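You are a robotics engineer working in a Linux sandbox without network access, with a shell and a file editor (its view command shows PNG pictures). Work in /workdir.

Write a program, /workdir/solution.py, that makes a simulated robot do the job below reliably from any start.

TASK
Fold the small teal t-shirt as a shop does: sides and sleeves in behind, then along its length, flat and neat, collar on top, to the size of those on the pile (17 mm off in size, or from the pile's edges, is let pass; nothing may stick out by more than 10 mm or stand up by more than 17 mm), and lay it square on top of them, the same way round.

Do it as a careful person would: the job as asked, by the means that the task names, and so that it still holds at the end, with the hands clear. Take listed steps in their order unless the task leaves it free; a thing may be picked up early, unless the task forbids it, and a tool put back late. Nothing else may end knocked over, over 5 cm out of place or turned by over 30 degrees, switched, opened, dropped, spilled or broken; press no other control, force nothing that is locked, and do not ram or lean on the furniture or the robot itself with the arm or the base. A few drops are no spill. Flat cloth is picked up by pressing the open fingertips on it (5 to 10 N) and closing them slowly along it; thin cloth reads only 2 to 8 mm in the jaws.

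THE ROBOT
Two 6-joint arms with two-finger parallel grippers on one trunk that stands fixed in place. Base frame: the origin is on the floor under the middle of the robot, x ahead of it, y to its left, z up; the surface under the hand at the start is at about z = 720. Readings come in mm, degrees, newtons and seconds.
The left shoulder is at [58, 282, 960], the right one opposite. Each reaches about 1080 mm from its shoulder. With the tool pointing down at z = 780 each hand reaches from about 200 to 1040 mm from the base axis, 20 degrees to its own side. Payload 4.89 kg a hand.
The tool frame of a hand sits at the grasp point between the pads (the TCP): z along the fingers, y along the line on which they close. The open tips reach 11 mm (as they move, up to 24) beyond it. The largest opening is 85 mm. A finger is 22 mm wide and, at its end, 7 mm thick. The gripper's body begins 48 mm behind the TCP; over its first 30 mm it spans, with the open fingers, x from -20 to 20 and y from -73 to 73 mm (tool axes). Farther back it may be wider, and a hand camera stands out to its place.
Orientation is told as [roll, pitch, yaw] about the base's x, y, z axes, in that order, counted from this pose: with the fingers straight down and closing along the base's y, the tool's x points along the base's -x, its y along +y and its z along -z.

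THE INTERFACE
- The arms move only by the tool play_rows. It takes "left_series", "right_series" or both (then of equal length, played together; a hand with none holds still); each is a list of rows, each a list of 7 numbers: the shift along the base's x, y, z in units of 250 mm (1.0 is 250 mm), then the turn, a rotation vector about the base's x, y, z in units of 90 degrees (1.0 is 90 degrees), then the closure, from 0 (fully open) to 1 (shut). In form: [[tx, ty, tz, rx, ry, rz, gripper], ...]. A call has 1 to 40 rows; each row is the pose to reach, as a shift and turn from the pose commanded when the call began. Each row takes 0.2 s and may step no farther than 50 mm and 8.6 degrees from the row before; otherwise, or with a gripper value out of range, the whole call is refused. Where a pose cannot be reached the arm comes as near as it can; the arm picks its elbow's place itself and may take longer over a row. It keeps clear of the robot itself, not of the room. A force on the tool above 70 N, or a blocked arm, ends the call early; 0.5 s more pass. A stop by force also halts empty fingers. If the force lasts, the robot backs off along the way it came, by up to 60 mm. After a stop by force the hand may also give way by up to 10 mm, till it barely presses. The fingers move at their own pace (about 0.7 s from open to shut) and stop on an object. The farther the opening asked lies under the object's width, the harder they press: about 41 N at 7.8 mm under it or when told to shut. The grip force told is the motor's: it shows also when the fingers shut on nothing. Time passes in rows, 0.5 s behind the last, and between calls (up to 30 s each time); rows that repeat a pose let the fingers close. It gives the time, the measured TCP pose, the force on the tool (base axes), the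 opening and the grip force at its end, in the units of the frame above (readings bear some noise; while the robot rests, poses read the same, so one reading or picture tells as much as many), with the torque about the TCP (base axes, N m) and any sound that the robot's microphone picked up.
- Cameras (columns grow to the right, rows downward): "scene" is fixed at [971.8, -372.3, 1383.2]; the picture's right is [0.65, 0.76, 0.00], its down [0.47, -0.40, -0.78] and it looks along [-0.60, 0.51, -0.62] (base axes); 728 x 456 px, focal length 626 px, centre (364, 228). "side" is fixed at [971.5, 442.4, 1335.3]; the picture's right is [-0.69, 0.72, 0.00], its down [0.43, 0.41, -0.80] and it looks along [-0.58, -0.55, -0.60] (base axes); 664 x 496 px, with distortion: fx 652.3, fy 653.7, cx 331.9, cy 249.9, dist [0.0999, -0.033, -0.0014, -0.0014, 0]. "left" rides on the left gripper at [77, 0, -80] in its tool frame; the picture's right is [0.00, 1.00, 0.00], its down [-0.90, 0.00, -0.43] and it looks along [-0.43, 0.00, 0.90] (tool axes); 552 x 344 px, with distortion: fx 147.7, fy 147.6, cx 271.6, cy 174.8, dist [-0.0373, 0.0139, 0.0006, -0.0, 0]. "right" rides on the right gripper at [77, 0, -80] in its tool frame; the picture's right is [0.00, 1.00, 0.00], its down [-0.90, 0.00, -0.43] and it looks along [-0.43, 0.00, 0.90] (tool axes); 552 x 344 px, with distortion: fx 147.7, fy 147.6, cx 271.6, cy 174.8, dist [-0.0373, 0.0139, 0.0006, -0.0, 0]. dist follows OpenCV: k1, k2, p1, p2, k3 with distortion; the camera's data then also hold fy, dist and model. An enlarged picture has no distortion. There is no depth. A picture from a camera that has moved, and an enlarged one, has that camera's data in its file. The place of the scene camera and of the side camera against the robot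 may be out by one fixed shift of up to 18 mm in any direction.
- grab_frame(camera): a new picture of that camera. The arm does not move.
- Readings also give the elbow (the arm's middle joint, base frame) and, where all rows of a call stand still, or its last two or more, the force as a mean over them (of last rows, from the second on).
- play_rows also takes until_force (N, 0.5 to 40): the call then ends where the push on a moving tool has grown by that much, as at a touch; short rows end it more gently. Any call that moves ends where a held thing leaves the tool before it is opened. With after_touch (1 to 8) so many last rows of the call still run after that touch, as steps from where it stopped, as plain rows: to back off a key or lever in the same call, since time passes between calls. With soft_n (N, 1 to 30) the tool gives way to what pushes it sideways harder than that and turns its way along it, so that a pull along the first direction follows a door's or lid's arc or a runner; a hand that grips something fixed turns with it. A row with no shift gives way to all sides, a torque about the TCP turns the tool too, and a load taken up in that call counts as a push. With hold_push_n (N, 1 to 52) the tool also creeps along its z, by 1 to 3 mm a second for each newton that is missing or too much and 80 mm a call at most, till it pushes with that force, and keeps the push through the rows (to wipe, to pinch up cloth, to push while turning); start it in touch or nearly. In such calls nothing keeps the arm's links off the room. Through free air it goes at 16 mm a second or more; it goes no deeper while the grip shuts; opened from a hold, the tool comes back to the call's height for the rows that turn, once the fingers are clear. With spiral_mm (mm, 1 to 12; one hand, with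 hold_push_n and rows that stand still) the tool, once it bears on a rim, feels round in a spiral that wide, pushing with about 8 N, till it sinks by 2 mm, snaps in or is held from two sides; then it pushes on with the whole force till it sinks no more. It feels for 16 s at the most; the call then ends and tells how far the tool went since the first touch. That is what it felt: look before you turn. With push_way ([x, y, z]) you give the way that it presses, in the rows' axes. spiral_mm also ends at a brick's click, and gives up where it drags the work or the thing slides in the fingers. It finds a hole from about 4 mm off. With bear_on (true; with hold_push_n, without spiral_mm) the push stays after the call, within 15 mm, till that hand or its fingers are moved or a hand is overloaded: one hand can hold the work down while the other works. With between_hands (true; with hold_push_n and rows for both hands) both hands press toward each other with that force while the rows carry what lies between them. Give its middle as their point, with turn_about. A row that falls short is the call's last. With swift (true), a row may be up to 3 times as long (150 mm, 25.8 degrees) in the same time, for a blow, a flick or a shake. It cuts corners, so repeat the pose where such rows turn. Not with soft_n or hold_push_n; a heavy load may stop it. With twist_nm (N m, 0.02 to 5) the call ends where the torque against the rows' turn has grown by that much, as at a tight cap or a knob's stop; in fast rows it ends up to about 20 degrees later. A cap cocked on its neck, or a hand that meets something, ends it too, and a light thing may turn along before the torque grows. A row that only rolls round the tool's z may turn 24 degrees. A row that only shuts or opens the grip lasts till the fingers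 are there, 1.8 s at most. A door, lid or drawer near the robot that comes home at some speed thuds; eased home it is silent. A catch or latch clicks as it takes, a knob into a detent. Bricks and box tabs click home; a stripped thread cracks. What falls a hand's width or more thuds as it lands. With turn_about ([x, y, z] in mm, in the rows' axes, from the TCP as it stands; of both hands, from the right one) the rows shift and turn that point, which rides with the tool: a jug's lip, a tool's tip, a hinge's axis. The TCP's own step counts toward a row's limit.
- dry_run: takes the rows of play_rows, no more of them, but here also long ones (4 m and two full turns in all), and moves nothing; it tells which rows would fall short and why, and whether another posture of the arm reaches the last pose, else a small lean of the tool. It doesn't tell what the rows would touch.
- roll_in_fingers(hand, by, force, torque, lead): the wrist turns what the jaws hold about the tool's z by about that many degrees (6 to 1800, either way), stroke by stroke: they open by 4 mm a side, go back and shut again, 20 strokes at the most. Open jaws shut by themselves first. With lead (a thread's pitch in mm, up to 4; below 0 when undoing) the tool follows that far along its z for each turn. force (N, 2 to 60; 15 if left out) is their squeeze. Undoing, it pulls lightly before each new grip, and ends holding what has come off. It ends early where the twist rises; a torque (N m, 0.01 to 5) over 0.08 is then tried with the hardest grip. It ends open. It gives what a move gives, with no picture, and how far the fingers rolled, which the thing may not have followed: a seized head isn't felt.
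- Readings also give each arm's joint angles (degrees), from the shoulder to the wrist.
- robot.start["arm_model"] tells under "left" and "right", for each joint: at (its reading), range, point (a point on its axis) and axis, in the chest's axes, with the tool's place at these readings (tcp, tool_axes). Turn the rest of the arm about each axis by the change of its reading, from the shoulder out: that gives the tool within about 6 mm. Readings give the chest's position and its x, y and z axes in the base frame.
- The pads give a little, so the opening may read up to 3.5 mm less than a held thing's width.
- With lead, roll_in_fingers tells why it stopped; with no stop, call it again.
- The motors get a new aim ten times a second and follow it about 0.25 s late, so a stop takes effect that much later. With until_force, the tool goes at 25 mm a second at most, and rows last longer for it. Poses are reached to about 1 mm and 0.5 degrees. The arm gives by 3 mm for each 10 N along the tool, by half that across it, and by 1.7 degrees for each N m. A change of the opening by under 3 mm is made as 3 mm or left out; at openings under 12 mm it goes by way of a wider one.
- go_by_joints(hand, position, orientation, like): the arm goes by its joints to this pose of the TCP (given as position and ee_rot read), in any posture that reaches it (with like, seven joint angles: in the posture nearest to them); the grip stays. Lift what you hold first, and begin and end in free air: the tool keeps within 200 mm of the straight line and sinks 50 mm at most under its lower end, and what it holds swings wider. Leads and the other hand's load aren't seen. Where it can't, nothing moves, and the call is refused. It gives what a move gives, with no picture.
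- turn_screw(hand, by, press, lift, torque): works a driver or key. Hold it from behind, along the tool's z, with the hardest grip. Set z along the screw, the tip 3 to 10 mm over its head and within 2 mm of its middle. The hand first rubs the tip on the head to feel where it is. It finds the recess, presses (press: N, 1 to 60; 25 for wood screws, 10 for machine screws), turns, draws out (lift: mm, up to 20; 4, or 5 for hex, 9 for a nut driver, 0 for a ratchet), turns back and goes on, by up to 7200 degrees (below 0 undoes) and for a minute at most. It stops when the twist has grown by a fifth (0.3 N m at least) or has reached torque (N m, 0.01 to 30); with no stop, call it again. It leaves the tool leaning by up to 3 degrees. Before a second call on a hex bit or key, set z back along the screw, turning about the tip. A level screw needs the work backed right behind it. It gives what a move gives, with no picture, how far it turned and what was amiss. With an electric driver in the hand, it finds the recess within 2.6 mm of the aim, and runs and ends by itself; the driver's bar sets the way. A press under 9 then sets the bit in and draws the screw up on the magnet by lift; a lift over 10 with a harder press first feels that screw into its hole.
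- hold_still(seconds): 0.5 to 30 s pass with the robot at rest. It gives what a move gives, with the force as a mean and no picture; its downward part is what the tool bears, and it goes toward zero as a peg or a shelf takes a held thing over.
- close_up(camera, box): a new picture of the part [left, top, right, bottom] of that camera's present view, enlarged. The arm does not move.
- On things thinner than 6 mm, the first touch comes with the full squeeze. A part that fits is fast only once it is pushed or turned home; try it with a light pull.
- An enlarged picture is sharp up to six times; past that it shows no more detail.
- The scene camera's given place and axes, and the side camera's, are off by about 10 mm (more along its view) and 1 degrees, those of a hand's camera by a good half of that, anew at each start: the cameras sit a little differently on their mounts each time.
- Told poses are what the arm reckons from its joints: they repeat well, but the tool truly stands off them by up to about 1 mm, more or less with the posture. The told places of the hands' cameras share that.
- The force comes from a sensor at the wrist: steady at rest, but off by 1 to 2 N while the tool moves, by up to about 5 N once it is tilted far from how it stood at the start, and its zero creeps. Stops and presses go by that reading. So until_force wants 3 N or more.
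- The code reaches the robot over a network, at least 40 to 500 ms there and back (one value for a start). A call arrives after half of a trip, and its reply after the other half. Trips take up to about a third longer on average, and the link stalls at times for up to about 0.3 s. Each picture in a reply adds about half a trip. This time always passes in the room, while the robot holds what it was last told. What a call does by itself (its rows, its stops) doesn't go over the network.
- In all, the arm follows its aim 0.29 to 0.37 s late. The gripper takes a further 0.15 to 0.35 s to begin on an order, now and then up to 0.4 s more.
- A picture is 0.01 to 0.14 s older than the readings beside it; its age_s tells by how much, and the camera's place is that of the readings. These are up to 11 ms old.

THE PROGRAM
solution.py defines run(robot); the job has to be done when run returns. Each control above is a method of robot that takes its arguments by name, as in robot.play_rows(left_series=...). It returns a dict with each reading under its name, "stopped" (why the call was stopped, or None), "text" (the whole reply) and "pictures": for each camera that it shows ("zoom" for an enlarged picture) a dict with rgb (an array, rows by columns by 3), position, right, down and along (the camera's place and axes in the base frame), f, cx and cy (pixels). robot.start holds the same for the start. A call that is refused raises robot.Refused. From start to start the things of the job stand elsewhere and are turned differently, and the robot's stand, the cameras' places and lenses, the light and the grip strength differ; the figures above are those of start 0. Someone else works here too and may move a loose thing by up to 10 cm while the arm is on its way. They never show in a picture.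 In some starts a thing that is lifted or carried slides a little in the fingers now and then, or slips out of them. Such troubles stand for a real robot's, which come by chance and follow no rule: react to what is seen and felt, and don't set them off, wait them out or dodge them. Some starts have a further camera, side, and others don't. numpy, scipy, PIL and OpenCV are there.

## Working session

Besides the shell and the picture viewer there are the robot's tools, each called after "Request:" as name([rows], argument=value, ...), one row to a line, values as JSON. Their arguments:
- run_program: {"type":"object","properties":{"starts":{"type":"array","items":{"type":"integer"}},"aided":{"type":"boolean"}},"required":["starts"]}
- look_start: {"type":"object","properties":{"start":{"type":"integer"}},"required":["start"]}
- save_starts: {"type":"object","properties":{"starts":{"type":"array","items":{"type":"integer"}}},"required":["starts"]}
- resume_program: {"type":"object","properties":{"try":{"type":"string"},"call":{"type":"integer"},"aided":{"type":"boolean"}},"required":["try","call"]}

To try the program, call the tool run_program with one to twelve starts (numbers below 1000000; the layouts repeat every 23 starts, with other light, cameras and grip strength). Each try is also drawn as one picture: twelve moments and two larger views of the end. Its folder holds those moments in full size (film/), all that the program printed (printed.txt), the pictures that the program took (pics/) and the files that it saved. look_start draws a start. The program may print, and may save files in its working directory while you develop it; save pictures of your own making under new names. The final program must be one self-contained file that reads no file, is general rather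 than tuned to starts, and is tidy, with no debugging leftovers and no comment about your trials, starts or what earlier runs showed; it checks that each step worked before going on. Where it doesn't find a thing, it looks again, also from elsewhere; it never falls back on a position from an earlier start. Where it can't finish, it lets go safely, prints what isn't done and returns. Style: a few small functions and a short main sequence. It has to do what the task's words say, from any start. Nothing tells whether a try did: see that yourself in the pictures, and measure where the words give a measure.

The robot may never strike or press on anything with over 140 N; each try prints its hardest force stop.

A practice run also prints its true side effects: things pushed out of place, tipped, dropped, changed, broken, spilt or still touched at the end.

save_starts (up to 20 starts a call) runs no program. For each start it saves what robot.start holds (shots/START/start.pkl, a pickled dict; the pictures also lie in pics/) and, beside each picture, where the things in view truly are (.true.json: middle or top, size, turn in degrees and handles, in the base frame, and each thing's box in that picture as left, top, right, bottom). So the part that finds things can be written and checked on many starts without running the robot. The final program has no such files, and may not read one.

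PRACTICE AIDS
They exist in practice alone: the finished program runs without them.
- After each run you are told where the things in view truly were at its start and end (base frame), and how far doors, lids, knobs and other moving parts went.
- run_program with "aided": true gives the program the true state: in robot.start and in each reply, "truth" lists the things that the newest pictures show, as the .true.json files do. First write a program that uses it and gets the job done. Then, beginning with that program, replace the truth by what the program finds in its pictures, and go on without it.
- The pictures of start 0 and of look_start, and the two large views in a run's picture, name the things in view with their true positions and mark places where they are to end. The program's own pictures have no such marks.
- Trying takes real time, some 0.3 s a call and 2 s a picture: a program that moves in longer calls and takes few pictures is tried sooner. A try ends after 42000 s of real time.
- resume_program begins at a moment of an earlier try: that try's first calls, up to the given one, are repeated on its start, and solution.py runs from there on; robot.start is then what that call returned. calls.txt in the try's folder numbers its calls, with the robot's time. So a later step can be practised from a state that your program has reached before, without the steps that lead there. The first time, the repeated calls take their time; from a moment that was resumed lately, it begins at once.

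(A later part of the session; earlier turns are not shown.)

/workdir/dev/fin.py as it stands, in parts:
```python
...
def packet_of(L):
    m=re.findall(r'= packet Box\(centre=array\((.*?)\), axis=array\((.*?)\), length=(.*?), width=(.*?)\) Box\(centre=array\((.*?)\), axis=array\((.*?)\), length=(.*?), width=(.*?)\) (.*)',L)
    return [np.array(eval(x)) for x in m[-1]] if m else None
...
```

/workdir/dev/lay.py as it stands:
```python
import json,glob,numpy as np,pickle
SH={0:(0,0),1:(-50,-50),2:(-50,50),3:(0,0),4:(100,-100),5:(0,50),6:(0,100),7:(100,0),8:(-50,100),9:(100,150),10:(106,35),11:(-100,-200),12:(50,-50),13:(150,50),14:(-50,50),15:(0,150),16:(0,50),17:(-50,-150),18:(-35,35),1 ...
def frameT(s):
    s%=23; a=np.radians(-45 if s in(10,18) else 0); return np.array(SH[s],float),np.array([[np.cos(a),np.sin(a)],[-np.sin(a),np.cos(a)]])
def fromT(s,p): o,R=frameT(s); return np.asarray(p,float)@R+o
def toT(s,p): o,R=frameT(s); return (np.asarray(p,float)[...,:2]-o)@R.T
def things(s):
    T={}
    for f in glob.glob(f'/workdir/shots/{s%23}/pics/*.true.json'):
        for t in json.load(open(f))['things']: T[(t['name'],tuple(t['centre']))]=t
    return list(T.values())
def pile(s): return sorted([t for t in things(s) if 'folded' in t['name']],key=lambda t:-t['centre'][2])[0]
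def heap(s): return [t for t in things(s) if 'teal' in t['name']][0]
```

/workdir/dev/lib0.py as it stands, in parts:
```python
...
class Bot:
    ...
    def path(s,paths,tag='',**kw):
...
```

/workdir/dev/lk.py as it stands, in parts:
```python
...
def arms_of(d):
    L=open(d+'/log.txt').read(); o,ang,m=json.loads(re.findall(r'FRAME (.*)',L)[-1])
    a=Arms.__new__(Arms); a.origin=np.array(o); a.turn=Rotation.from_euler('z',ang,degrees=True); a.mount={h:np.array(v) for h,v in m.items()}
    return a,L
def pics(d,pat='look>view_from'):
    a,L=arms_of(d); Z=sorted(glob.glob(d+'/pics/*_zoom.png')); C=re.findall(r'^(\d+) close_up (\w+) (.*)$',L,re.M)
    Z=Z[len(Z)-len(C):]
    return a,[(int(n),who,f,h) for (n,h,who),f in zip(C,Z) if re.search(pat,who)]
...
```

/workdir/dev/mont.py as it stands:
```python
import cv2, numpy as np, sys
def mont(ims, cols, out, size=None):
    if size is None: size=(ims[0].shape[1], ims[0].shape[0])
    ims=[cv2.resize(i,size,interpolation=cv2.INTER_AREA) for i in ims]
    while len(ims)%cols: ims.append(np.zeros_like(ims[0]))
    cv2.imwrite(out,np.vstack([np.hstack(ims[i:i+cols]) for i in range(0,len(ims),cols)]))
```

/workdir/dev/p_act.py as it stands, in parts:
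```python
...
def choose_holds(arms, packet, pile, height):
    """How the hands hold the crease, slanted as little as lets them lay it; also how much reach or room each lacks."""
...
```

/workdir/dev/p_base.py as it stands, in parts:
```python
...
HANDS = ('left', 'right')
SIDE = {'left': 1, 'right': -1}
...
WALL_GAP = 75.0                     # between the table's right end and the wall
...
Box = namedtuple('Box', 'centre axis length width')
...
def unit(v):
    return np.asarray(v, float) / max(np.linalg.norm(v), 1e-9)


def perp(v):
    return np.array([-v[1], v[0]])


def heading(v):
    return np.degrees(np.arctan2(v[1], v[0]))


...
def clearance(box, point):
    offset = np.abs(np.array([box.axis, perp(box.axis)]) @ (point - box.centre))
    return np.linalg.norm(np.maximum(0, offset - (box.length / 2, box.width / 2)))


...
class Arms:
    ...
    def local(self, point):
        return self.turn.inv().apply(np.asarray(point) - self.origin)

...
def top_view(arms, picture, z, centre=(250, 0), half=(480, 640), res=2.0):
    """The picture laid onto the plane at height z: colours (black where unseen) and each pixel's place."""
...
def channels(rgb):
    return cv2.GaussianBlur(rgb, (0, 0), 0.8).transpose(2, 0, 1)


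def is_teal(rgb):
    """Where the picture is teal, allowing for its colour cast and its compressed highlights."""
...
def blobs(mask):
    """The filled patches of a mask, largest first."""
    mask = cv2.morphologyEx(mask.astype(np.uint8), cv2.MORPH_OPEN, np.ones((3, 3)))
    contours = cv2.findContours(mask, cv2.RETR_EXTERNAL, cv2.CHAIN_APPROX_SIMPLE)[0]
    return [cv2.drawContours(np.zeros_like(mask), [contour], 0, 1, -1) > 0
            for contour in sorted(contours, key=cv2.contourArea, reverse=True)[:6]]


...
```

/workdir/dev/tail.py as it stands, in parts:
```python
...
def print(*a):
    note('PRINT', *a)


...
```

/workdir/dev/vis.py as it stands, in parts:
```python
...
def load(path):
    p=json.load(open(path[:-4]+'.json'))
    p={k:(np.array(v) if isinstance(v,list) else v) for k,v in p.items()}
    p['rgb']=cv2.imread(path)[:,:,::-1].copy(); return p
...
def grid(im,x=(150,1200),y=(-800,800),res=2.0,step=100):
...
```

View /workdir/dev/v.png

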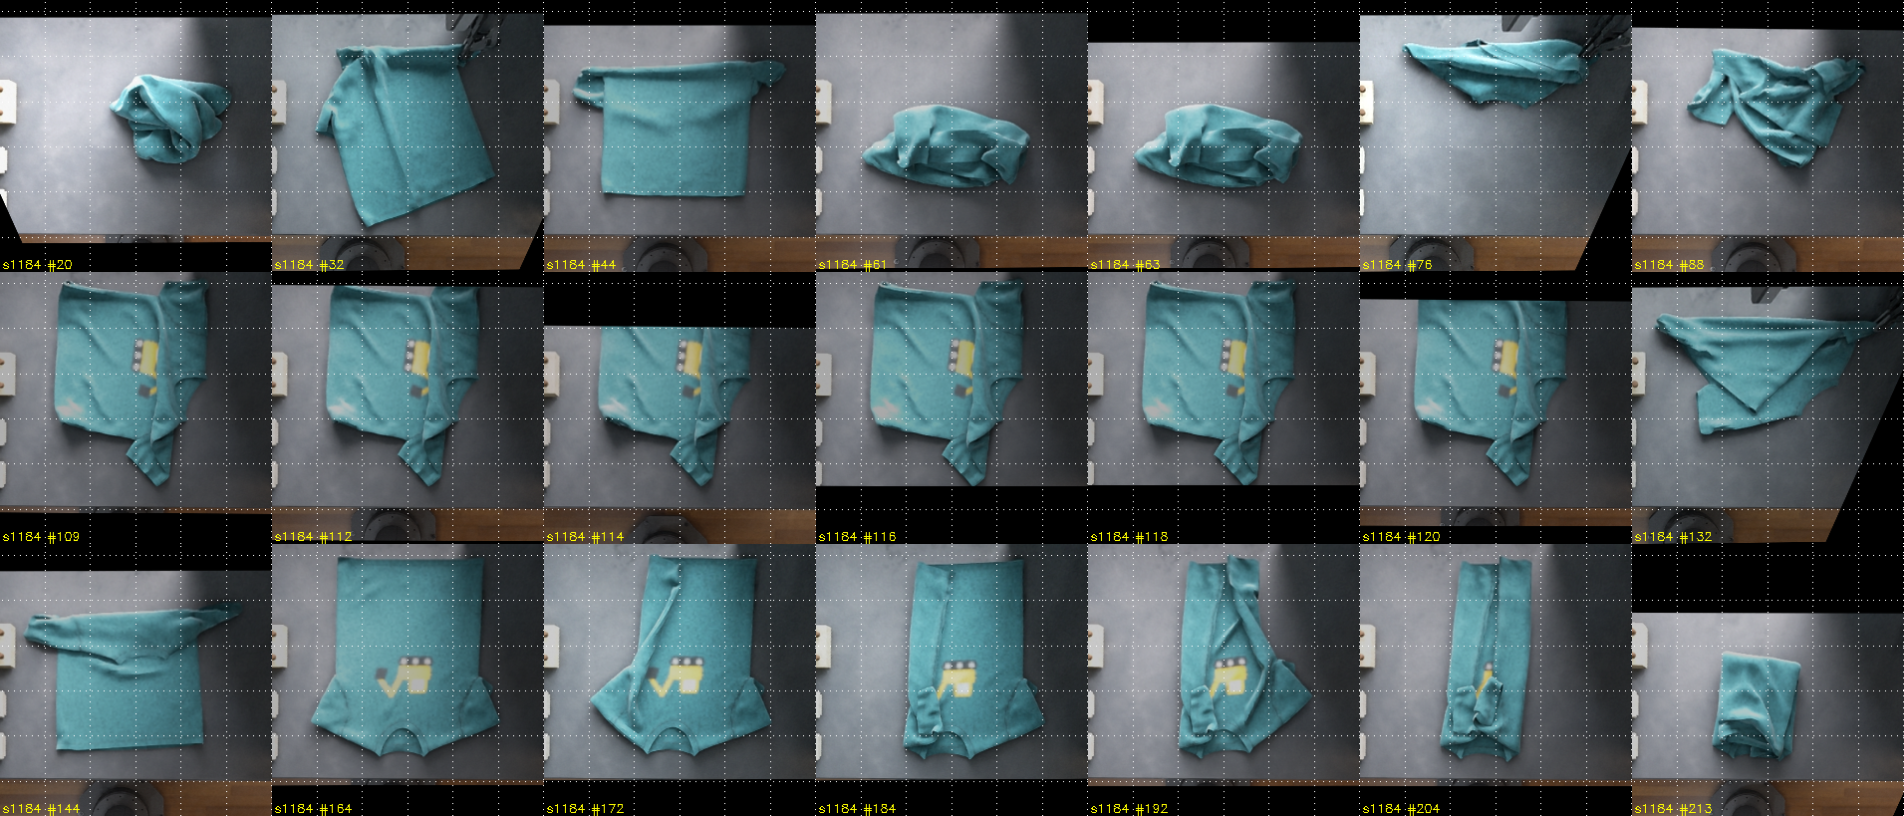

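```bash
cd /workdir/dev; cat mock2.py; cat mockall.sh; cat lk.py
```

```text
import sys,os,pickle,numpy as np,cv2,importlib.util
from scipy.spatial.transform import Rotation as Rot
import lay
os.chdir('/tmp')
class Refused(Exception): pass
SD={'left':1,'right':-1}
def links(hand,tcp,M):
    back=M[:,2]; s=SD[hand]; base=np.array([60,420*s,960.]); wrist=tcp+242*back; d=wrist-base
    a=np.arctan2(d[1],d[0])+s*np.arcsin(min(1,134/np.hypot(d[0],d[1])))
    f=np.array([np.cos(a),np.sin(a),0]); across=np.array([-np.sin(a),np.cos(a),0]); link=np.cross(across,back); link/=np.linalg.norm(link)
    w2=wrist-100*link; w1=w2+s*127*across; u,v=(w1-base)@f,w1[2]-960; D=np.hypot(u,v)
    b=np.arctan2(v,u)+np.arccos(np.clip((425**2+D*D-392**2)/(2*425*D),-1,1)); el=base+425*(np.cos(b)*f+[0,0,np.sin(b)]); inn=-s*across
    j6=np.degrees(np.arctan2(-link@M[:,1],link@M[:,0]))
    return [(base+138*inn,el+138*inn),(el,el+160*inn),(el+7*inn,w1),(w1,w2+20*inn),(w2-20*link,wrist),(wrist+20*back,tcp+100*back),(tcp+100*back,tcp+20*back),(tcp+100*back,tcp+85*back-80*M[:,0])],817-D,j6,D
RAD=np.array([62,66,52,50,48,45,28,18])
def pts(L): t=np.linspace(0,1,10)[:,None]; return np.array([a+(b-a)*t for a,b in L])
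class Mock:
    Refused=Refused
    def __init__(s,n):
        s.n=n; s.start=pickle.load(open(f'/workdir/shots/{n%23}/start.pkl','rb')); s.t=0; s.k=0; s.warn=[]
        s.p={h:np.array(s.start[h+'_position'],float) for h in SD}; s.R={h:Rot.from_euler('xyz',s.start[h+'_ee_rot'],degrees=True) for h in SD}; s.g={h:0 for h in SD}
    def rep(s,text=''):
        r={'t':s.t,'stopped':None,'text':text,'pictures':{'zoom':{}}}
        for h in s.p: r.update({h+'_position':s.p[h].tolist(),h+'_ee_rot':s.R[h].as_euler('xyz',degrees=True).tolist(),h+'_force':[0,0,5*(s.p[h][2]<760)],h+'_grip_width':round(max(3,85*(1-s.g[h])),1)})
        return r
    def go(s,S,dry,kw):
        p0=dict(s.p); R0=dict(s.R); p=dict(p0); R=dict(R0); n=len(next(iter(S.values()))); W={}
        assert n<=40 and all(len(v)==n for v in S.values())
        def w(k,v,i): W[k]=min(W.get(k,(1e9,)),(round(v),i))
        for i in range(n if 'until_force' not in kw else min(n,5 if len(S)==2 else 11)):
            for h,v in S.items():
                q=p0[h]+np.array(v[i][:3])*250; Q=Rot.from_rotvec(np.array(v[i][3:6])*np.pi/2)*R0[h]
                if np.linalg.norm(q-p[h])>50 or np.degrees((Q*R[h].inv()).magnitude())>8.6 or not 0<=v[i][6]<=1: w('REFUSED',0,i)
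                p[h],R[h]=q,Q
                if not dry: s.g[h]=v[i][6]
            L={h:links(h,p[h],R[h].as_matrix()) for h in SD}; P={h:pts(L[h][0]) for h in SD}
            for h in S:
                if L[h][1]<1: w('short '+h,L[h][1],i)
                if L[h][3]<125: w('short near '+h,L[h][3],i)
                if abs(L[h][2])>172: w('J6 '+h,-abs(L[h][2]),i)
                T=lay.toT(s.n,P[h]); c=np.where(T[...,0]>385-RAD[:,None],T[...,1]+560-RAD[:,None],1e3)
                if c.min()<20: w(f'wall {h} {c.min(1).argmin()}',c.min(),i)
                c=P[h][3:,:,0]-130-RAD[3:,None]+1e3*(np.abs(P[h][3:,:,1])>300)
                if c.min()<20: w('chest '+h,c.min(),i)
            for h in S:
                pl=lay.pile(s.n) if not hasattr(s,'pl') else s.pl; s.pl=pl; ya=np.radians(pl['yaw']+90); q=P[h][4:]-pl['centre']
                q=np.abs(np.stack([q[...,0]*np.cos(ya)+q[...,1]*np.sin(ya),-q[...,0]*np.sin(ya)+q[...,1]*np.cos(ya),q[...,2]+21],-1))-(114,94,31)
                c=np.linalg.norm(np.maximum(q,0),axis=-1)-RAD[4:,None]; c[2]+=1e3*(np.abs(q[2,-1,:2]<25).all())
                if c.min()<15: w(f'pile {h} {4+c.min(1).argmin()}',c.min(),i)
            D=np.linalg.norm(P['left'][:,None,:,None]-P['right'][None,:,None,:],axis=4).min((2,3))-RAD[:,None]-RAD[None]
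            if D.min()<18: w('arms%d%d'%np.unravel_index(D.argmin(),D.shape),D.min(),i)
        if not dry:
            s.p,s.R=p,R; s.t+=n*.2+.5
            if W:
                import inspect
                s.warn.append((s.k,'>'.join(f.function for f in inspect.stack()[3:8][::-1] if f.function not in('move','carry','run','_run','g','call','<lambda>','carried','laid','turned')),W))
        return W
    def play_rows(s,left_series=None,right_series=None,**kw):
        s.k+=1; s.go({h:v for h,v in(('left',left_series),('right',right_series)) if v},False,kw); return dict(s.rep(),stopped='force' if 'until_force' in kw else None)
    def dry_run(s,left_series=None,right_series=None):
        s.k+=1; W=s.go({h:v for h,v in(('left',left_series),('right',right_series)) if v},True,{})
        return s.rep('short' if any(k.startswith(('short','chest')) or k.startswith('arms') and v[0]<5 for k,v in W.items()) else '')
    def close_up(s,camera,box): s.k+=1; return s.rep()
    def grab_frame(s,camera): s.k+=1; return dict(s.rep(),pictures={camera:{}})
    def hold_still(s,seconds): s.k+=1; return s.rep()
OUT=np.array([(158,0),(158,250),(198,242),(243,325),(125,385),(50,425),(0,415)],float); OUT=np.vstack([OUT,(OUT*[-1,1])[::-1][1:]])
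def fill(poly,res=2):
    lo=poly.min(0)-4; m=np.zeros(((np.ptp(poly,axis=0)+8)/res).astype(int)[::-1],np.uint8); cv2.fillPoly(m,[((poly-lo)/res).round().astype(np.int32)],1)
    return np.argwhere(m)[:,::-1]*res+lo
TPL=fill(OUT)
def setup(n):
    spec=importlib.util.spec_from_file_location('sol','/workdir/solution.py'); S=importlib.util.module_from_spec(spec); spec.loader.exec_module(S)
    m=Mock(n); hp=lay.heap(n); pl=lay.pile(n); st={'pts':fill(np.array(hp['corners'])[:,:2]),'lays':0}
    A=lambda:S._ARMS[0]
    loc=lambda p:A().local(np.c_[p,np.zeros(len(p))])[:,:2]
    glo=lambda p:(A().turn.apply(np.c_[p,np.zeros(len(p))])+A().origin)[:,:2]
    def shirt_points(arms,picture,z=6,centre=(250,0),half=(480,640),res=2):
        p=loc(st['pts']); p=p[(np.abs(p-centre)<half).all(1)]; return p if len(p)>50 else None
    def find_edge(arms,pictures,heap):
        h=lay.toT(n,glo(heap[None])[0]); e=loc(np.array([lay.fromT(n,(430,h[1])),lay.fromT(n,(530,h[1]))])); return e[0],S.heading(e[1]-e[0])
    def pile():
        c=loc(np.array([pl['centre'][:2],pl['centre'][:2]+S.toward(pl['yaw']+90)])); ax=c[1]-c[0]; return S.Box(c[0],ax*np.sign(ax[0]),229,189)
    S.shirt_points=shirt_points; S.shirt_in=lambda arms,P,z,**w:(shirt_points(arms,None,z,**w),len(P)>int(os.environ.get('CUT',0))); S.find_edge=find_edge; S.calibrate=lambda *a:None; S.pile_points=lambda *a:[pile().centre[None]]; S.pile_box=lambda *a:pile(); S.shows_print=lambda *a:False; S.lies_flat=lambda *a:True; S.lies_smooth=lambda *a:st['lays']>3 or not os.environ.get('RELAY'); S.check_result=lambda *a:None; S.hem_corners=lambda *a:None; S.open_hem=lambda points,outward:{h:S.extreme(points,outward+S.LEFT*SD[h]*.8) for h in SD}
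    S.pile_height=lambda *a:62
    S.table_end=lambda arms,*a:loc(np.array([lay.fromT(n,(600,-480))]))[0,1]
    S.left_bound=lambda arms,*a:loc(np.array([lay.fromT(n,(600,404))]))[0,1]
    def wrap(name,f):
        g0=getattr(S,name); setattr(S,name,lambda *a,**k:f(g0,*a,**k))
    def laid(f,arms,*a,**k):
        r=f(arms,*a,**k); st['lays']+=1; st['lane']=a[1][1]; x=arms.at['left'][0]
        st['pts']=glo(np.c_[x+10-TPL[:,1]*1.035,TPL[:,0]+a[1][1]] if abs(arms.at['left'][3]-arms.at['right'][3])<90 else np.c_[x-255+TPL[:,1]*.75,TPL[:,0]]); return r
    wrap('hang_and_lay',laid)
    def turned(f,arms,targets,*a,**k):
        h=list(targets)[0]; a0=np.mean([arms.at[h][:2] for h in targets],0); b=np.mean([t[:2] for t in targets.values()],0); r=f(arms,targets,*a,**k); p=loc(st['pts'])
        side=a[0]<100; sd=np.sign(a0[1]-st['lane'])
        nrm=np.array([0,sd]) if side else st.get('axis',np.array([1,0])); d=p@nrm-(86+sd*st['lane'] if side else (a0+b)@nrm/2)
        if side and a0[0]>250: d=d*(p[:,0]>a0[0]-60)
        st['pts']=glo(p-2*np.maximum(d,0)[:,None]*nrm); return r
    wrap('turn_over',turned)
    def swung(f,arms,strip,goal):
        p=loc(st['pts'])-strip.centre; st['pts']=glo(goal.centre+np.outer(p@strip.axis,goal.axis)+np.outer(p@S.perp(strip.axis),S.perp(goal.axis))); st['axis']=-goal.axis; return f(arms,strip,goal)
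    wrap('swing_round',swung)
    def drawn(f,arms,goal,yaw):
        f(arms,goal,yaw); p=loc(st['pts']); st['pts']=glo(p+(goal[0]+10-p[:,0].max(),0))
    wrap('lay_hem',drawn)
    def slid(f,arms,p,height,place):
        pl['centre']=np.r_[glo(place[None])[0],pl['centre'][2]]; m.pl=dict(pl,centre=[0,0,0]); r=f(arms,p,height,place); m.pl=pl; return r
    def pushed(f,arms,p,place):
        m.pl=dict(pl,centre=[0,0,0]); f(arms,p,place)
    wrap('push_pile',pushed); S.check_place=lambda *a:None
    wrap('slide_pile',slid)
    if os.environ.get('TUNE'): S.TUNE.update(eval(os.environ['TUNE']))
    return S,m,st,loc
if __name__=='__main__':
    for n in map(int,sys.argv[1:]):
        if os.path.exists('log.txt'): os.remove('log.txt')
        S,m,st,loc=setup(n); S.run(m); log=open('log.txt').read()
        print('==',n,'t %.0f calls %d'%(m.t,m.k),'origin',lay.toT(n,S._ARMS[0].origin).round(),'packet',np.ptp(loc(st['pts']),axis=0).round(),[l[5:] for l in log.split('\n') if 'hem_place' in l or '= handy' in l or '= hold' in l or 'PRINT' in l],log[log.index('Traceback'):][-250:].replace('\n',' ') if 'Traceback' in log else '')
        for w in m.warn: print('  ',*w)
#!/bin/bash
cd /workdir/dev
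one(){ python3 - $1 <<'P'
import sys,os
n=sys.argv[1]
sys.path.insert(0,'/workdir/dev')
src=open('/workdir/dev/mock2.py').read().replace("os.chdir('/tmp')","os.makedirs('/tmp/mk%s',exist_ok=True); os.chdir('/tmp/mk%s')"%(n,n))
exec(compile(src,'mock2','exec'),{'__name__':'__main__'})
P
}
export -f one
echo "$@" | tr ' ' '\n' | OMP_NUM_THREADS=1 xargs -P2 -I{} bash -c 'one {} > /tmp/mock_{}.txt 2>&1'
for s in "$@"; do cat /tmp/mock_$s.txt; done
import sys,re,glob,json,os
from p_base import *
from vis import load
from mont import mont
import pickle
def arms_of(d):
    L=open(d+'/log.txt').read(); o,ang,m=json.loads(re.findall(r'FRAME (.*)',L)[-1])
    a=Arms.__new__(Arms); a.origin=np.array(o); a.turn=Rotation.from_euler('z',ang,degrees=True); a.mount={h:np.array(v) for h,v in m.items()}
    return a,L
def pics(d,pat='look>view_from'):
    a,L=arms_of(d); Z=sorted(glob.glob(d+'/pics/*_zoom.png')); C=re.findall(r'^(\d+) close_up (\w+) (.*)$',L,re.M)
    Z=Z[len(Z)-len(C):]
    return a,[(int(n),who,f,h) for (n,h,who),f in zip(C,Z) if re.search(pat,who)]
def tile(a,f,h,centre=(220,0),half=(300,300),res=2,z=6,label='',step=100):
    rgb,grid=top_view(a,dict(load(f),hand=h),z,centre,half,res); g=rgb[is_teal(rgb)]
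    im=np.clip(rgb*(150/np.percentile(g[:,1],70) if len(g)>50 else 1),0,255).astype(np.uint8)
    if step:
        im[np.abs((grid[:,0,0]+res/2)%step)<res,::6]=255; im[::6,np.abs((grid[0,:,1]+res/2)%step)<res]=255
    im=im[::-1,::-1,::-1].copy(); cv2.putText(im,label,(2,im.shape[0]-4),0,.4,(0,255,255)); return im
if __name__=='__main__':
    run=sys.argv[1]; idx=[int(i) for i in sys.argv[2].split(',')]; res=float(sys.argv[3]); cols=int(sys.argv[4]); S=sys.argv[5:] or sorted([d.split('start')[1] for d in glob.glob(f'../runs/{run}_start*')],key=int)
    ims=[]
    for s in S:
        a,P=pics(f'../runs/{run}_start{s}')
        for i in idx:
            ims.append(tile(a,P[i][2],P[i][3],res=res,label=f's{s} #{P[i][0]}') if -len(P)<=i<len(P) else np.zeros((10,10,3),np.uint8))
    mont(ims,cols,'v.png',(int(600/res),)*2)
```

```bash
cd /workdir/dev; cat > pm.py <<'E'
import glob,re,numpy as np
for f in sorted(glob.glob('../runs/0[12][0-9]_start*/log.txt')+glob.glob('../runs/03*_start*/log.txt')):
    L=open(f).read()
    m=re.search(r'= survey .*?Box\(centre=\(\[(.*?)\]\), axis=\(\[(.*?)\]\)',L)
    if not m: continue
    rest=L[m.end():]
    k=re.search(r'= look_at_pile Box\(centre=\(\[(.*?)\]\), axis=\(\[(.*?)\]\)',rest)
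    if not k: continue
    if 'slide_pile' in rest[:k.start()]: continue
    a,b,c,d=[np.array(eval('['+x+']')) for x in m.groups()+k.groups()]
    dd=np.linalg.norm(a-c); da=np.degrees(np.arctan2(d[1],d[0])-np.arctan2(b[1],b[0]))
    s=int(f.split('start')[1].split('/')[0])
    print(f.split('/')[2],'L%d'%(s%23),(c-a).round(),round(da)) if dd>5 or abs(da)>2.5 else None
E
python3 pm.py; sed -n 20,50p ../runs/034_start1188/log.txt | cut -c1-220
```

```text
017_start5 L5 [ 5. -9.] 1
018_start15 L15 [ 2. -2.] -3
022_start32 L9 [-14.  -2.] -1
034_start1182 L9 [-4. -4.] -2
034_start1188 L15 [ 9. -4.] -15
14 close_up right survey>look_at_pile>view_from
   = look_at_pile Box(centre=([ 272., -223.]), axis=([0.83, 0.55]), length=(226.56031958870517), width=(186.3941066201105))
   = table_end -464.3807226198512
15 [30s t=23.7] survey>view_from>approach l[250 385 300 0 0 0] F[0.1 -0.1 0.0] w85.3 r[272 -54 350 0 0 0] F[0.2 -0.6 0.9] w85.3  
16 close_up right survey>view_from
   = pile_height 61.38790317501383
17 [34s t=26.9] survey>look_at_pile>view_from>approach l[250 385 300 0 0 0] F[-0.3 -0.3 -0.3] w85.3 r[272 -183 380 0 0 0] F[0.4 -0.1 0.1] w85.3  
18 close_up right survey>look_at_pile>view_from
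   = look_at_pile Box(centre=([ 271.77, -223.15]), axis=([0.83, 0.55]), length=(227.10648916845508), width=(185.83996318467973))
FRAME [[431.3, 278.3, 720.0], 0.0, {"left": [-1.67, -0.94, 5.73, 0.55, 0.48, 0.54], "right": [-6.24, 0.31, 6.61, 0.18, 0.24, -0.36]}]
   = survey (([ 275., -138.]), Box(centre=([ 271.77, -361.15]), axis=([0.83, 0.55]), length=(227.10648916845508), width=(185.83996318467973)), (61.38790317501383))
   = hem_place (420, 0)
19 [39s t=31.5] fold>spread>look>view_from>approach l[274 -138 330 0 0 -9] F[0.1 0.3 -1.2] w85.3 r[250 -385 300 0 0 -9] F[0.4 -0.8 0.8] w85.3  
      T [[307, -130, 1], [252, -91, 1], [218, -67, 5], [379, -171, 1]] neck [241, -26, 1] open 0.24 top 793.0
20 close_up left fold>spread>look>view_from
21 [44s t=37.6] spread>open_up>take_heap>pinch>approach l[213 -42 109 -36 6 -5] F[-0.1 -0.2 -0.4] w46.8 r[392 -176 109 144 9 -4] F[0.3 -0.5 0.1] w44.0  
22 [63s t=39.5] open_up>take_heap>pinch>touch_down l[213 -42 -1 -36 6 -5] F[-0.1 -0.3 -0.1] w44.0 r[392 -176 0 144 7 -5] F[0.0 -0.4 4.2] w44.4  
      T [[307, -130, 1], [252, -91, 1], [218, -67, 5], [379, -171, 1]] neck [240, -21, 1] open 0.24 top 792.0
23 [83s t=40.5] open_up>take_heap>pinch>touch_down l[213 -42 -2 -36 6 -5] F[-0.6 0.0 2.4] w44.0  
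      T [[307, -130, 1], [252, -91, 1], [218, -67, 5], [379, -171, 1]] neck [240, -21, 1] open 0.24 top 791.0
24 [105s t=41.5] open_up>take_heap>pinch>touch_down l[213 -42 -2 -36 6 -5] F[-0.4 -0.1 4.2] w44.0  
   = touch_down {'left': 4.6000000000000005, 'right': 3.9}
25 [192s t=45.3] fold>spread>open_up>take_heap>pinch l[213 -41 12 -36 6 -4] F[-0.6 -0.1 -0.9] w4.1 r[392 -176 16 144 7 -5] F[1.1 -0.7 0.5] w5.6  
      T [[307, -130, 1], [252, -91, 1], [217, -67, 6], [381, -166, 17]] neck [229, -30, 3] open 0.22 top 792.0
26 [274s t=48.9] open_up>hang_and_lay l[-1 112 450 -90 0 0] F[-0.1 0.1 -0.4] w4.1 r[0 -112 450 90 0 0] F[1.2 -0.5 -0.6] w5.6  
      T [[-37, -161, 194], [-2, 75, 111], [-23, 117, 296], [2, -96, 451]] neck [11, 106, 430] open 0.17 top 1205.0
27 [343s t=52.4] fold>spread>open_up>hang_and_lay l[-1 146 450 -90 0 0] F[-0.1 -2.1 -1.0] w4.1 r[0 -146 450 90 0 0] F[0.9 1.7 0.6] w5.6 stopped in row 14 (left hand): the force on the tool changed 
      T [[-19, -155, 188], [6, 101, 111], [-24, 147, 296], [1, -130, 451]] neck [7, 126, 446] open 0.12 top 1204.0
28 dry every row is in reach
      T [[-15, -154, 188], [9, 100, 111], [-22, 149, 296], [1, -130, 451]] neck [7, 126, 446] open 0.11 top 1204.0
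29 [471s t=58.0] open_up>hang_and_lay l[400 143 8 -90 -15 0] F[0.0 -1.7 0.5] w4.1 r[400 -143 8 90 1 12] F[0.0 1.2 0.2] w5.6  
```

```bash
cd /workdir/dev; grep -E "hang_and_lay l" ../runs/034_start1188/log.txt | cut -c1-200; cat > ct.py <<'E'
import sys,re,json
from fin import *
exec(open('p_act.py').read())
import pickle
def arms_for(d):
    L=open(d+'/log.txt').read(); s=int(d.split('start')[1])
    a,_=arms_of(d); a.base={h:a.local([60,420*SIDE[h],960]) for h in HANDS}
    te=float(re.findall(r'= table_end (\S+)',L)[0]); F=[json.loads(x) for x in re.findall(r'FRAME (.*)',L)]
    lane=(a.turn.inv().apply(np.array(F[-1][0])-np.array(F[-2][0])))[1]
    a.wall=np.array([-50,te-WALL_GAP-lane]); m=packet_of(L)
    sv=re.search(r'= survey .*?Box\(centre=\(\[(.*?)\]\), axis=\(\[(.*?)\]\)',L)
    pile=Box(np.array(eval('['+sv[1]+']')),unit(eval('['+sv[2]+']')),228,187)
    return a,Box(*m[:4]),pile,m[-1]
if __name__=='__main__':
  for d in sys.argv[1:]:
    a,packet,pile,h=arms_for('../runs/'+d)
    print(d,'L',int(d.split('start')[1])%23,'pile',pile.centre,round(heading(pile.axis)),'packet',packet.centre.round(),round(heading(packet.axis)),{k:v.round()[:2] for k,v in a.base.items()},a.wall.round())
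    outline = [packet.centre + packet.axis * along * packet.length + perp(packet.axis) * across * packet.width for along, across in product(np.linspace(-0.5, 0.5, 9), repeat=2)]
    for nearer in (0,35,70,105):
        row=[]
        for aside in (0,30,60,90,120,150):
            mv=pile._replace(centre=pile.centre-pile.axis*nearer+perp(pile.axis)*aside)
            c=min(clearance(mv,p) for p in outline)
            if c<15: row.append(' '*24); continue
            holds,lack=choose_holds(a,packet,mv,h)
            row.append('%3d/%3d p%2d l%2d r%2d c%3d '%(holds['left'].slant,holds['right'].slant,holds['right'].pitch,lack['left'],lack['right'],c))
        print('%3d'%nearer,'|'.join(row))
E
(python3 ct.py 034_start1183 034_start1229 034_start1191 034_start1214 034_start1192 > /tmp/a.txt &  python3 ct.py 034_start1177 034_start1182 034_start1184 034_start1186 034_start1188 > /tmp/b.txt; wait); cat /tmp/a.txt /tmp/b.txt
```

```text
26 [274s t=48.9] open_up>hang_and_lay l[-1 112 450 -90 0 0] F[-0.1 0.1 -0.4] w4.1 r[0 -112 450 90 0 0] F[1.2 -0.5 -0.6] w5.6  
27 [343s t=52.4] fold>spread>open_up>hang_and_lay l[-1 146 450 -90 0 0] F[-0.1 -2.1 -1.0] w4.1 r[0 -146 450 90 0 0] F[0.9 1.7 0.6] w5.6 stopped in row 14 (left hand): the force on the tool changed 
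29 [471s t=58.0] open_up>hang_and_lay l[400 143 8 -90 -15 0] F[0.0 -1.7 0.5] w4.1 r[400 -143 8 90 1 12] F[0.0 1.2 0.2] w5.6  
30 [495s t=59.0] fold>spread>open_up>hang_and_lay l[401 137 8 -90 -15 0] F[0.2 0.0 -0.2] w4.1 r[400 -136 9 90 2 12] F[-0.2 0.0 0.8] w5.6  
38 [916s t=76.5] open_up>hang_and_lay l[0 186 450 -90 0 0] F[0.4 -0.8 -0.6] w4.1 r[0 -185 450 90 0 0] F[0.9 0.4 0.1] w5.6  
39 [1027s t=80.8] fold>spread>open_up>hang_and_lay l[0 229 450 -90 0 0] F[0.5 -3.1 -0.6] w4.1 r[0 -229 450 90 0 0] F[-0.6 2.2 0.2] w5.6 stopped in row 18 (right hand): the force on the tool change 
41 [1159s t=85.9] open_up>hang_and_lay l[350 226 8 -90 -15 0] F[0.4 -1.4 0.5] w4.1 r[350 -227 10 90 -13 1] F[0.5 2.0 0.0] w5.6  
42 [1190s t=86.9] fold>spread>open_up>hang_and_lay l[350 220 9 -90 -15 0] F[0.5 -0.3 0.0] w4.1 r[350 -220 9 90 -13 1] F[0.4 0.7 0.5] w5.6  
58 [1738s t=127.2] lay_hem>hang_and_lay l[0 131 450 90 0 0] F[0.5 0.0 -0.7] w1.5 r[0 -131 450 90 0 0] F[0.1 -0.1 -0.5] w2.8  
59 [1779s t=130.0] spread>turn_by_hem>lay_hem>hang_and_lay l[0 155 450 90 0 0] F[-0.2 -1.8 -0.8] w1.5 r[0 -155 451 90 0 0] F[0.0 0.7 -0.7] w2.8 stopped in row 11 (left hand): the force on the tool cha
61 [1873s t=135.7] lay_hem>hang_and_lay l[420 152 9 90 -15 0] F[0.9 -1.1 -0.2] w1.5 r[419 -153 8 90 3 13] F[-0.8 0.3 1.1] w2.8  
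62 [1892s t=136.7] spread>turn_by_hem>lay_hem>hang_and_lay l[420 145 8 90 -15 0] F[0.3 -0.1 0.4] w1.5 r[420 -145 8 90 4 14] F[-0.7 -0.5 1.2] w2.8  
034_start1183 L 10 pile [ 290.83 -398.37] 9 packet [123. -33.] 43 {'left': array([-734.,  137.]), 'right': array([-145., -462.])} [ -50. -659.]
  0 -29/  5 p24 l138 r 0 c165 |-29/  5 p24 l123 r 0 c136 |-29/  5 p24 l109 r 0 c107 |-26/  5 p24 l95 r 0 c 80 |-26/  5 p24 l81 r 0 c 54 |-23/  5 p24 l69 r 0 c 30 
 35 -29/  5 p24 l108 r 0 c162 |-29/  5 p24 l92 r 0 c132 |-29/  5 p24 l77 r 0 c102 |-26/  5 p24 l63 r 0 c 72 |-26/  5 p24 l50 r 0 c 42 |                        
 70 -29/  5 p24 l78 r 9 c162 |-29/  5 p 3 l62 r 0 c132 |-29/  5 p 3 l47 r 0 c102 |-26/  5 p 3 l32 r 0 c 72 |-29/-19 p24 l18 r 4 c 42 |                        
105 -29/  5 p 3 l49 r 0 c162 |-29/  5 p 3 l32 r 0 c132 |-29/  5 p 3 l16 r 0 c102 |-29/  5 p 3 l 1 r 0 c 72 |-14/  5 p 3 l 0 r 0 c 42 |                        
034_start1229 L 10 pile [ 293.28 -401.07] 9 packet [122. -33.] 43 {'left': array([-729.,  134.]), 'right': array([-140., -465.])} [ -50. -663.]
  0 -29/  5 p24 l137 r 0 c177 |-29/  5 p24 l122 r 0 c148 |-26/  5 p24 l108 r 0 c120 |-26/  5 p24 l94 r 0 c 93 |-26/  5 p24 l81 r 0 c 69 |-29/-19 p45 l70 r13 c 43 
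 35 -29/  5 p24 l107 r 0 c171 |-29/  5 p24 l91 r 0 c141 |-29/  5 p24 l77 r 0 c111 |-26/  5 p24 l63 r 0 c 81 |-26/  5 p24 l49 r 0 c 52 |-23/  5 p24 l36 r 0 c 24 
 70 -29/  5 p24 l76 r 9 c170 |-29/  5 p 3 l61 r 0 c140 |-29/  5 p 3 l46 r 0 c110 |-29/  5 p 3 l31 r 0 c 80 |-29/-19 p24 l18 r 0 c 50 |-26/-13 p24 l 4 r 0 c 20 
105 -29/  5 p 3 l47 r 0 c170 |-29/  5 p 3 l31 r 0 c140 |-29/  5 p 3 l15 r 0 c110 |-29/  5 p 3 l 0 r 0 c 80 |-11/  5 p 3 l 0 r 0 c 50 |-29/-19 p24 l 0 r10 c 20 
034_start1191 L 18 pile [ 283.09 -371.85] 2 packet [123. -34.] 44 {'left': array([-634.,  189.]), 'right': array([ -40., -405.])} [ -50. -703.]
  0 -25/  4 p 3 l65 r 0 c127 |-25/  4 p 3 l51 r 0 c101 |-22/  4 p 3 l39 r 0 c 78 |-22/  4 p 3 l27 r 0 c 56 |-19/  4 p 3 l16 r 0 c 35 |-28/-18 p24 l 9 r 0 c 17 
 35 -25/  4 p 3 l33 r 0 c116 |-25/  4 p 3 l20 r 0 c 87 |-25/  4 p 3 l 7 r 0 c 58 |-16/  1 p 3 l 0 r 0 c 32 |                        |                        
 70 -28/  4 p 3 l20 r 9 c114 |-28/  4 p 3 l 0 r13 c 84 |-28/-18 p 3 l 0 r12 c 54 |-28/-18 p 3 l 0 r 0 c 24 |                        |                        
105 -28/  4 p 3 l33 r34 c114 |-28/  4 p 3 l 8 r36 c 84 |-25/  4 p 3 l 0 r34 c 54 |-28/-18 p 3 l 0 r21 c 24 |                        |                        
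034_start1214 L 18 pile [ 282.19 -350.56] 2 packet [119. -17.] 39 {'left': array([-637.,  211.]), 'right': array([ -43., -383.])} [ -50. -676.]
  0 -26/  5 p 3 l67 r 0 c137 |-26/  5 p 3 l53 r 0 c114 |-23/  5 p 3 l41 r 0 c 89 |-23/  5 p 3 l29 r 0 c 66 |-20/  5 p 3 l18 r 0 c 43 |-29/-19 p24 l11 r 1 c 17 
 35 -26/  5 p 3 l35 r 0 c121 |-26/  5 p 3 l21 r 0 c 94 |-26/  5 p 3 l 9 r 0 c 68 |-17/  5 p 3 l 0 r 0 c 45 |-11/  5 p 3 l 0 r 0 c 23 |                        
 70 -29/  5 p 3 l21 r10 c114 |-29/  5 p 3 l 0 r14 c 84 |-29/-19 p 3 l 0 r13 c 54 |-29/-19 p 3 l 0 r 0 c 25 |                        |                        
105 -29/  2 p 3 l33 r36 c114 |-29/  5 p 3 l 8 r34 c 84 |-29/-16 p45 l20 r65 c 54 |-29/-19 p 3 l 0 r23 c 24 |                        |                        
034_start1192 L 19 pile [ 322.25 -416.05] -3 packet [164.  -1.] -2 {'left': array([-372.,  420.]), 'right': array([-372., -420.])} [ -50. -654.]
  0 -28/ -3 p45 l48 r 0 c231 |-28/  1 p45 l27 r 0 c201 |-28/  4 p45 l 8 r 0 c171 |-19/  4 p45 l 0 r 0 c141 |-10/  4 p45 l 0 r 0 c111 | -4/  4 p45 l 0 r 0 c 81 
 35 -28/ -3 p45 l22 r 0 c230 |-28/  1 p45 l 1 r 0 c200 |-19/  4 p45 l 0 r 0 c170 | -7/  4 p45 l 0 r 0 c140 | -4/  4 p45 l 0 r 0 c110 | -4/  4 p45 l 0 r 0 c 80 
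 70 -28/  0 p45 l 0 r 0 c230 |-16/  4 p45 l 0 r 0 c200 | -7/  4 p45 l 0 r 0 c170 | -4/  4 p45 l 0 r 0 c140 | -4/  4 p45 l 0 r 0 c110 | -4/  4 p45 l 0 r 0 c 80 
105 -16/  0 p45 l 0 r 0 c230 | -7/  4 p45 l 0 r 0 c200 | -4/  4 p45 l 0 r 0 c170 | -4/  4 p45 l 0 r 0 c140 | -7/  4 p45 l 0 r 0 c110 | -4/  4 p45 l 0 r 0 c 80 
034_start1177 L 4 pile [ 219.61 -374.28] -6 packet [119.  -8.] 2 {'left': array([-467.,  394.]), 'right': array([-474., -445.])} [ -50. -683.]
  0 -28/  4 p45 l 0 r 0 c179 |-13/  4 p45 l 0 r 0 c149 | -7/  4 p45 l 0 r 0 c119 | -4/  4 p45 l 0 r 0 c 90 | -4/  4 p45 l 0 r 0 c 60 | -4/  4 p45 l 0 r 0 c 31 
 35 -13/  4 p45 l 0 r 0 c175 | -4/  4 p45 l 0 r 0 c145 | -4/  4 p45 l 0 r 0 c115 | -4/  4 p45 l 0 r 0 c 85 | -4/  4 p45 l 0 r 0 c 55 | -4/  4 p45 l 0 r 0 c 26 
 70  -4/  4 p45 l 0 r 0 c170 | -4/  4 p45 l 0 r 0 c140 | -7/  4 p45 l 0 r 0 c111 | -7/  4 p45 l 0 r 0 c 82 | -4/  4 p45 l 0 r 0 c 52 | -7/  4 p45 l 0 r 0 c 22 
105  -4/  4 p45 l 0 r 0 c165 | -4/  4 p45 l 0 r 0 c135 | -4/  4 p45 l 0 r 0 c106 | -4/  4 p45 l 0 r 0 c 76 | -7/  4 p45 l 0 r 0 c 47 | -4/  4 p45 l 0 r 0 c 18 
034_start1182 L 9 pile [ 285.77 -405.06] 12 packet [ 77. -88.] 0 {'left': array([-470.,  154.]), 'right': array([-478., -686.])} [ -50. -671.]
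  0 -21/-11 p45 l 0 r26 c154 |-21/-11 p45 l 0 r 9 c124 |-20/-10 p45 l 0 r 0 c 94 |-14/ -4 p45 l 0 r 0 c 64 |-11/ -1 p45 l 0 r 0 c 34 |                        
 35 -21/-11 p45 l 0 r28 c154 |-21/-11 p45 l 0 r 8 c124 |-21/-11 p45 l 0 r 0 c 94 |-14/ -4 p45 l 0 r 0 c 64 | -8/  2 p45 l 0 r 0 c 34 |                        
 70 -21/-11 p45 l 0 r28 c154 |-21/-11 p45 l 0 r 8 c124 |-20/-10 p45 l 0 r 0 c 94 |-14/ -4 p45 l 0 r 0 c 64 | -5/  5 p45 l 0 r 0 c 34 |                        
105 -21/-11 p45 l 0 r24 c154 |-21/-11 p45 l 0 r 6 c124 |-20/-10 p45 l 0 r 0 c 94 |-14/ -4 p45 l 0 r 0 c 64 | -5/  5 p45 l 0 r 0 c 34 |                        
034_start1184 L 11 pile [ 326.17 -438.01] -5 packet [160.  25.] -6 {'left': array([-267.,  492.]), 'right': array([-274., -348.])} [ -50. -686.]
  0 -28/  4 p45 l56 r 0 c264 |-28/  4 p45 l34 r 0 c234 |-28/  4 p45 l12 r 0 c204 |-22/  4 p45 l 0 r 0 c174 |-16/  4 p45 l 0 r 0 c144 | -4/  4 p45 l 0 r 0 c114 
 35 -28/  4 p45 l34 r 0 c264 |-28/  4 p45 l10 r 0 c234 |-22/  4 p45 l 0 r 0 c204 |-16/  4 p45 l 0 r 0 c174 | -4/  4 p45 l 0 r 0 c144 | -4/  4 p45 l 0 r 0 c114 
 70 -28/  4 p45 l12 r 0 c264 |-22/  4 p45 l 0 r 0 c234 |-13/  4 p45 l 0 r 0 c204 | -7/  4 p45 l 0 r 0 c174 | -4/  4 p45 l 0 r 0 c144 | -4/  4 p45 l 0 r 0 c114 
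105 -25/  4 p45 l 0 r 0 c264 |-22/  4 p45 l 0 r 0 c234 |-28/-18 p45 l 0 r 0 c204 |-25/-15 p45 l 0 r 0 c174 |-22/-12 p45 l 0 r 0 c144 |-19/ -9 p45 l 0 r 0 c114 
034_start1186 L 13 pile [ 222.38 -410.82] 31 packet [  82. -103.] 1 {'left': array([-518.,  246.]), 'right': array([-526., -594.])} [ -50. -682.]
  0 -29/-19 p45 l 0 r14 c115 |-29/-19 p45 l 0 r 0 c 85 |-23/-13 p45 l 0 r 0 c 55 |-17/ -7 p45 l 0 r 0 c 25 |                        |                        
 35 -29/-19 p45 l 0 r 0 c116 |-23/-13 p45 l 0 r 0 c 86 |-14/ -4 p45 l 0 r 0 c 57 | -8/  2 p45 l 0 r 0 c 28 |                        |                        
 70 -17/ -7 p45 l 0 r 0 c125 |-11/ -1 p45 l 0 r 0 c 98 | -5/  5 p45 l 0 r 0 c 73 | -5/  5 p45 l 0 r 0 c 46 | -5/  5 p45 l 0 r 0 c 23 |                        
105 -23/-13 p45 l 0 r 0 c142 |-17/ -7 p45 l 0 r 0 c116 |-14/ -4 p45 l 0 r 0 c 91 | -5/  5 p45 l 0 r 0 c 64 | -5/  5 p45 l 0 r 0 c 39 |                        
034_start1188 L 15 pile [ 271.77 -361.15] 34 packet [100.  -4.] 1 {'left': array([-371.,  142.]), 'right': array([-371., -698.])} [ -50. -677.]
  0 -19/ -9 p 3 l 0 r17 c171 |-19/ -9 p 3 l 0 r 7 c141 |-19/ -9 p24 l 0 r13 c111 |-19/ -9 p45 l 0 r12 c 81 |-19/ -9 p45 l 0 r 0 c 51 |-14/ -4 p45 l 0 r 0 c 21 
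 35 -19/ -9 p 3 l 0 r23 c172 |-19/ -9 p 3 l 0 r13 c142 |-19/ -9 p24 l 0 r16 c113 |-19/ -9 p24 l 0 r 2 c 83 |-19/ -9 p45 l 0 r 2 c 55 |-17/ -7 p45 l 0 r 0 c 30 
 70 -17/ -7 p45 l 0 r54 c180 |-19/ -9 p 3 l 0 r18 c152 |-19/ -9 p45 l 0 r35 c124 |-19/ -9 p45 l 0 r21 c 98 |-19/ -9 p45 l 0 r 9 c 73 |-17/ -7 p45 l 0 r 0 c 49 
105 -19/ -9 p45 l 0 r54 c194 |-19/ -9 p45 l 0 r38 c168 |-19/ -9 p45 l 0 r22 c143 |-17/ -7 p45 l 0 r13 c117 |-19/ -9 p45 l 0 r 8 c 92 |-17/ -7 p45 l 0 r 0 c 68 
```

```bash
cd /workdir/dev; cat > pr.py <<'E'
from lk import *
R=[]
for d in sorted(glob.glob('../runs/03[0-9]_start*')+glob.glob('../runs/02[3-9]_start*')):
    if not os.path.exists(d+'/log.txt'): continue
    try: a,P=pics(d)
    except Exception: continue
    for p in [p for p in P if re.search('spread>look|check_result',p[1])][1:]:
        try: rgb,grid=top_view(a,dict(load(p[2]),hand=p[3]),6)
        except Exception: continue
        r,g,b=channels(rgb); B=blobs(is_teal(rgb))
        if not B: continue
        sh=(cv2.morphologyEx(B[0].astype(np.uint8),cv2.MORPH_CLOSE,np.ones((41,41)))>0)&(grid[...,0]>10)
        inner=B[0]&(grid[...,0]>10)
        c=lambda m,k1,k2:int(((r>k1*b)&(g>k2*b)&m).sum())
        R.append((c(sh,1.4,1.3),c(sh,1.2,1.15),c(sh,1.12,1.1),c(inner,1.12,1.1),c(inner,1.0,1.0),d[8:],p[0]))
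R.sort(key=lambda x:x[1])
print(len(R),sum(x[2]==0 for x in R))
for x in R:
    if 0<x[2] and x[0]<700: print(*x)
E
python3 pr.py
```

```text
198 139
123 579 923 923 1247 034_start1184 164
345 644 699 699 808 034_start1184 118
364 646 698 698 806 034_start1184 109
457 665 700 700 797 034_start1184 120
```

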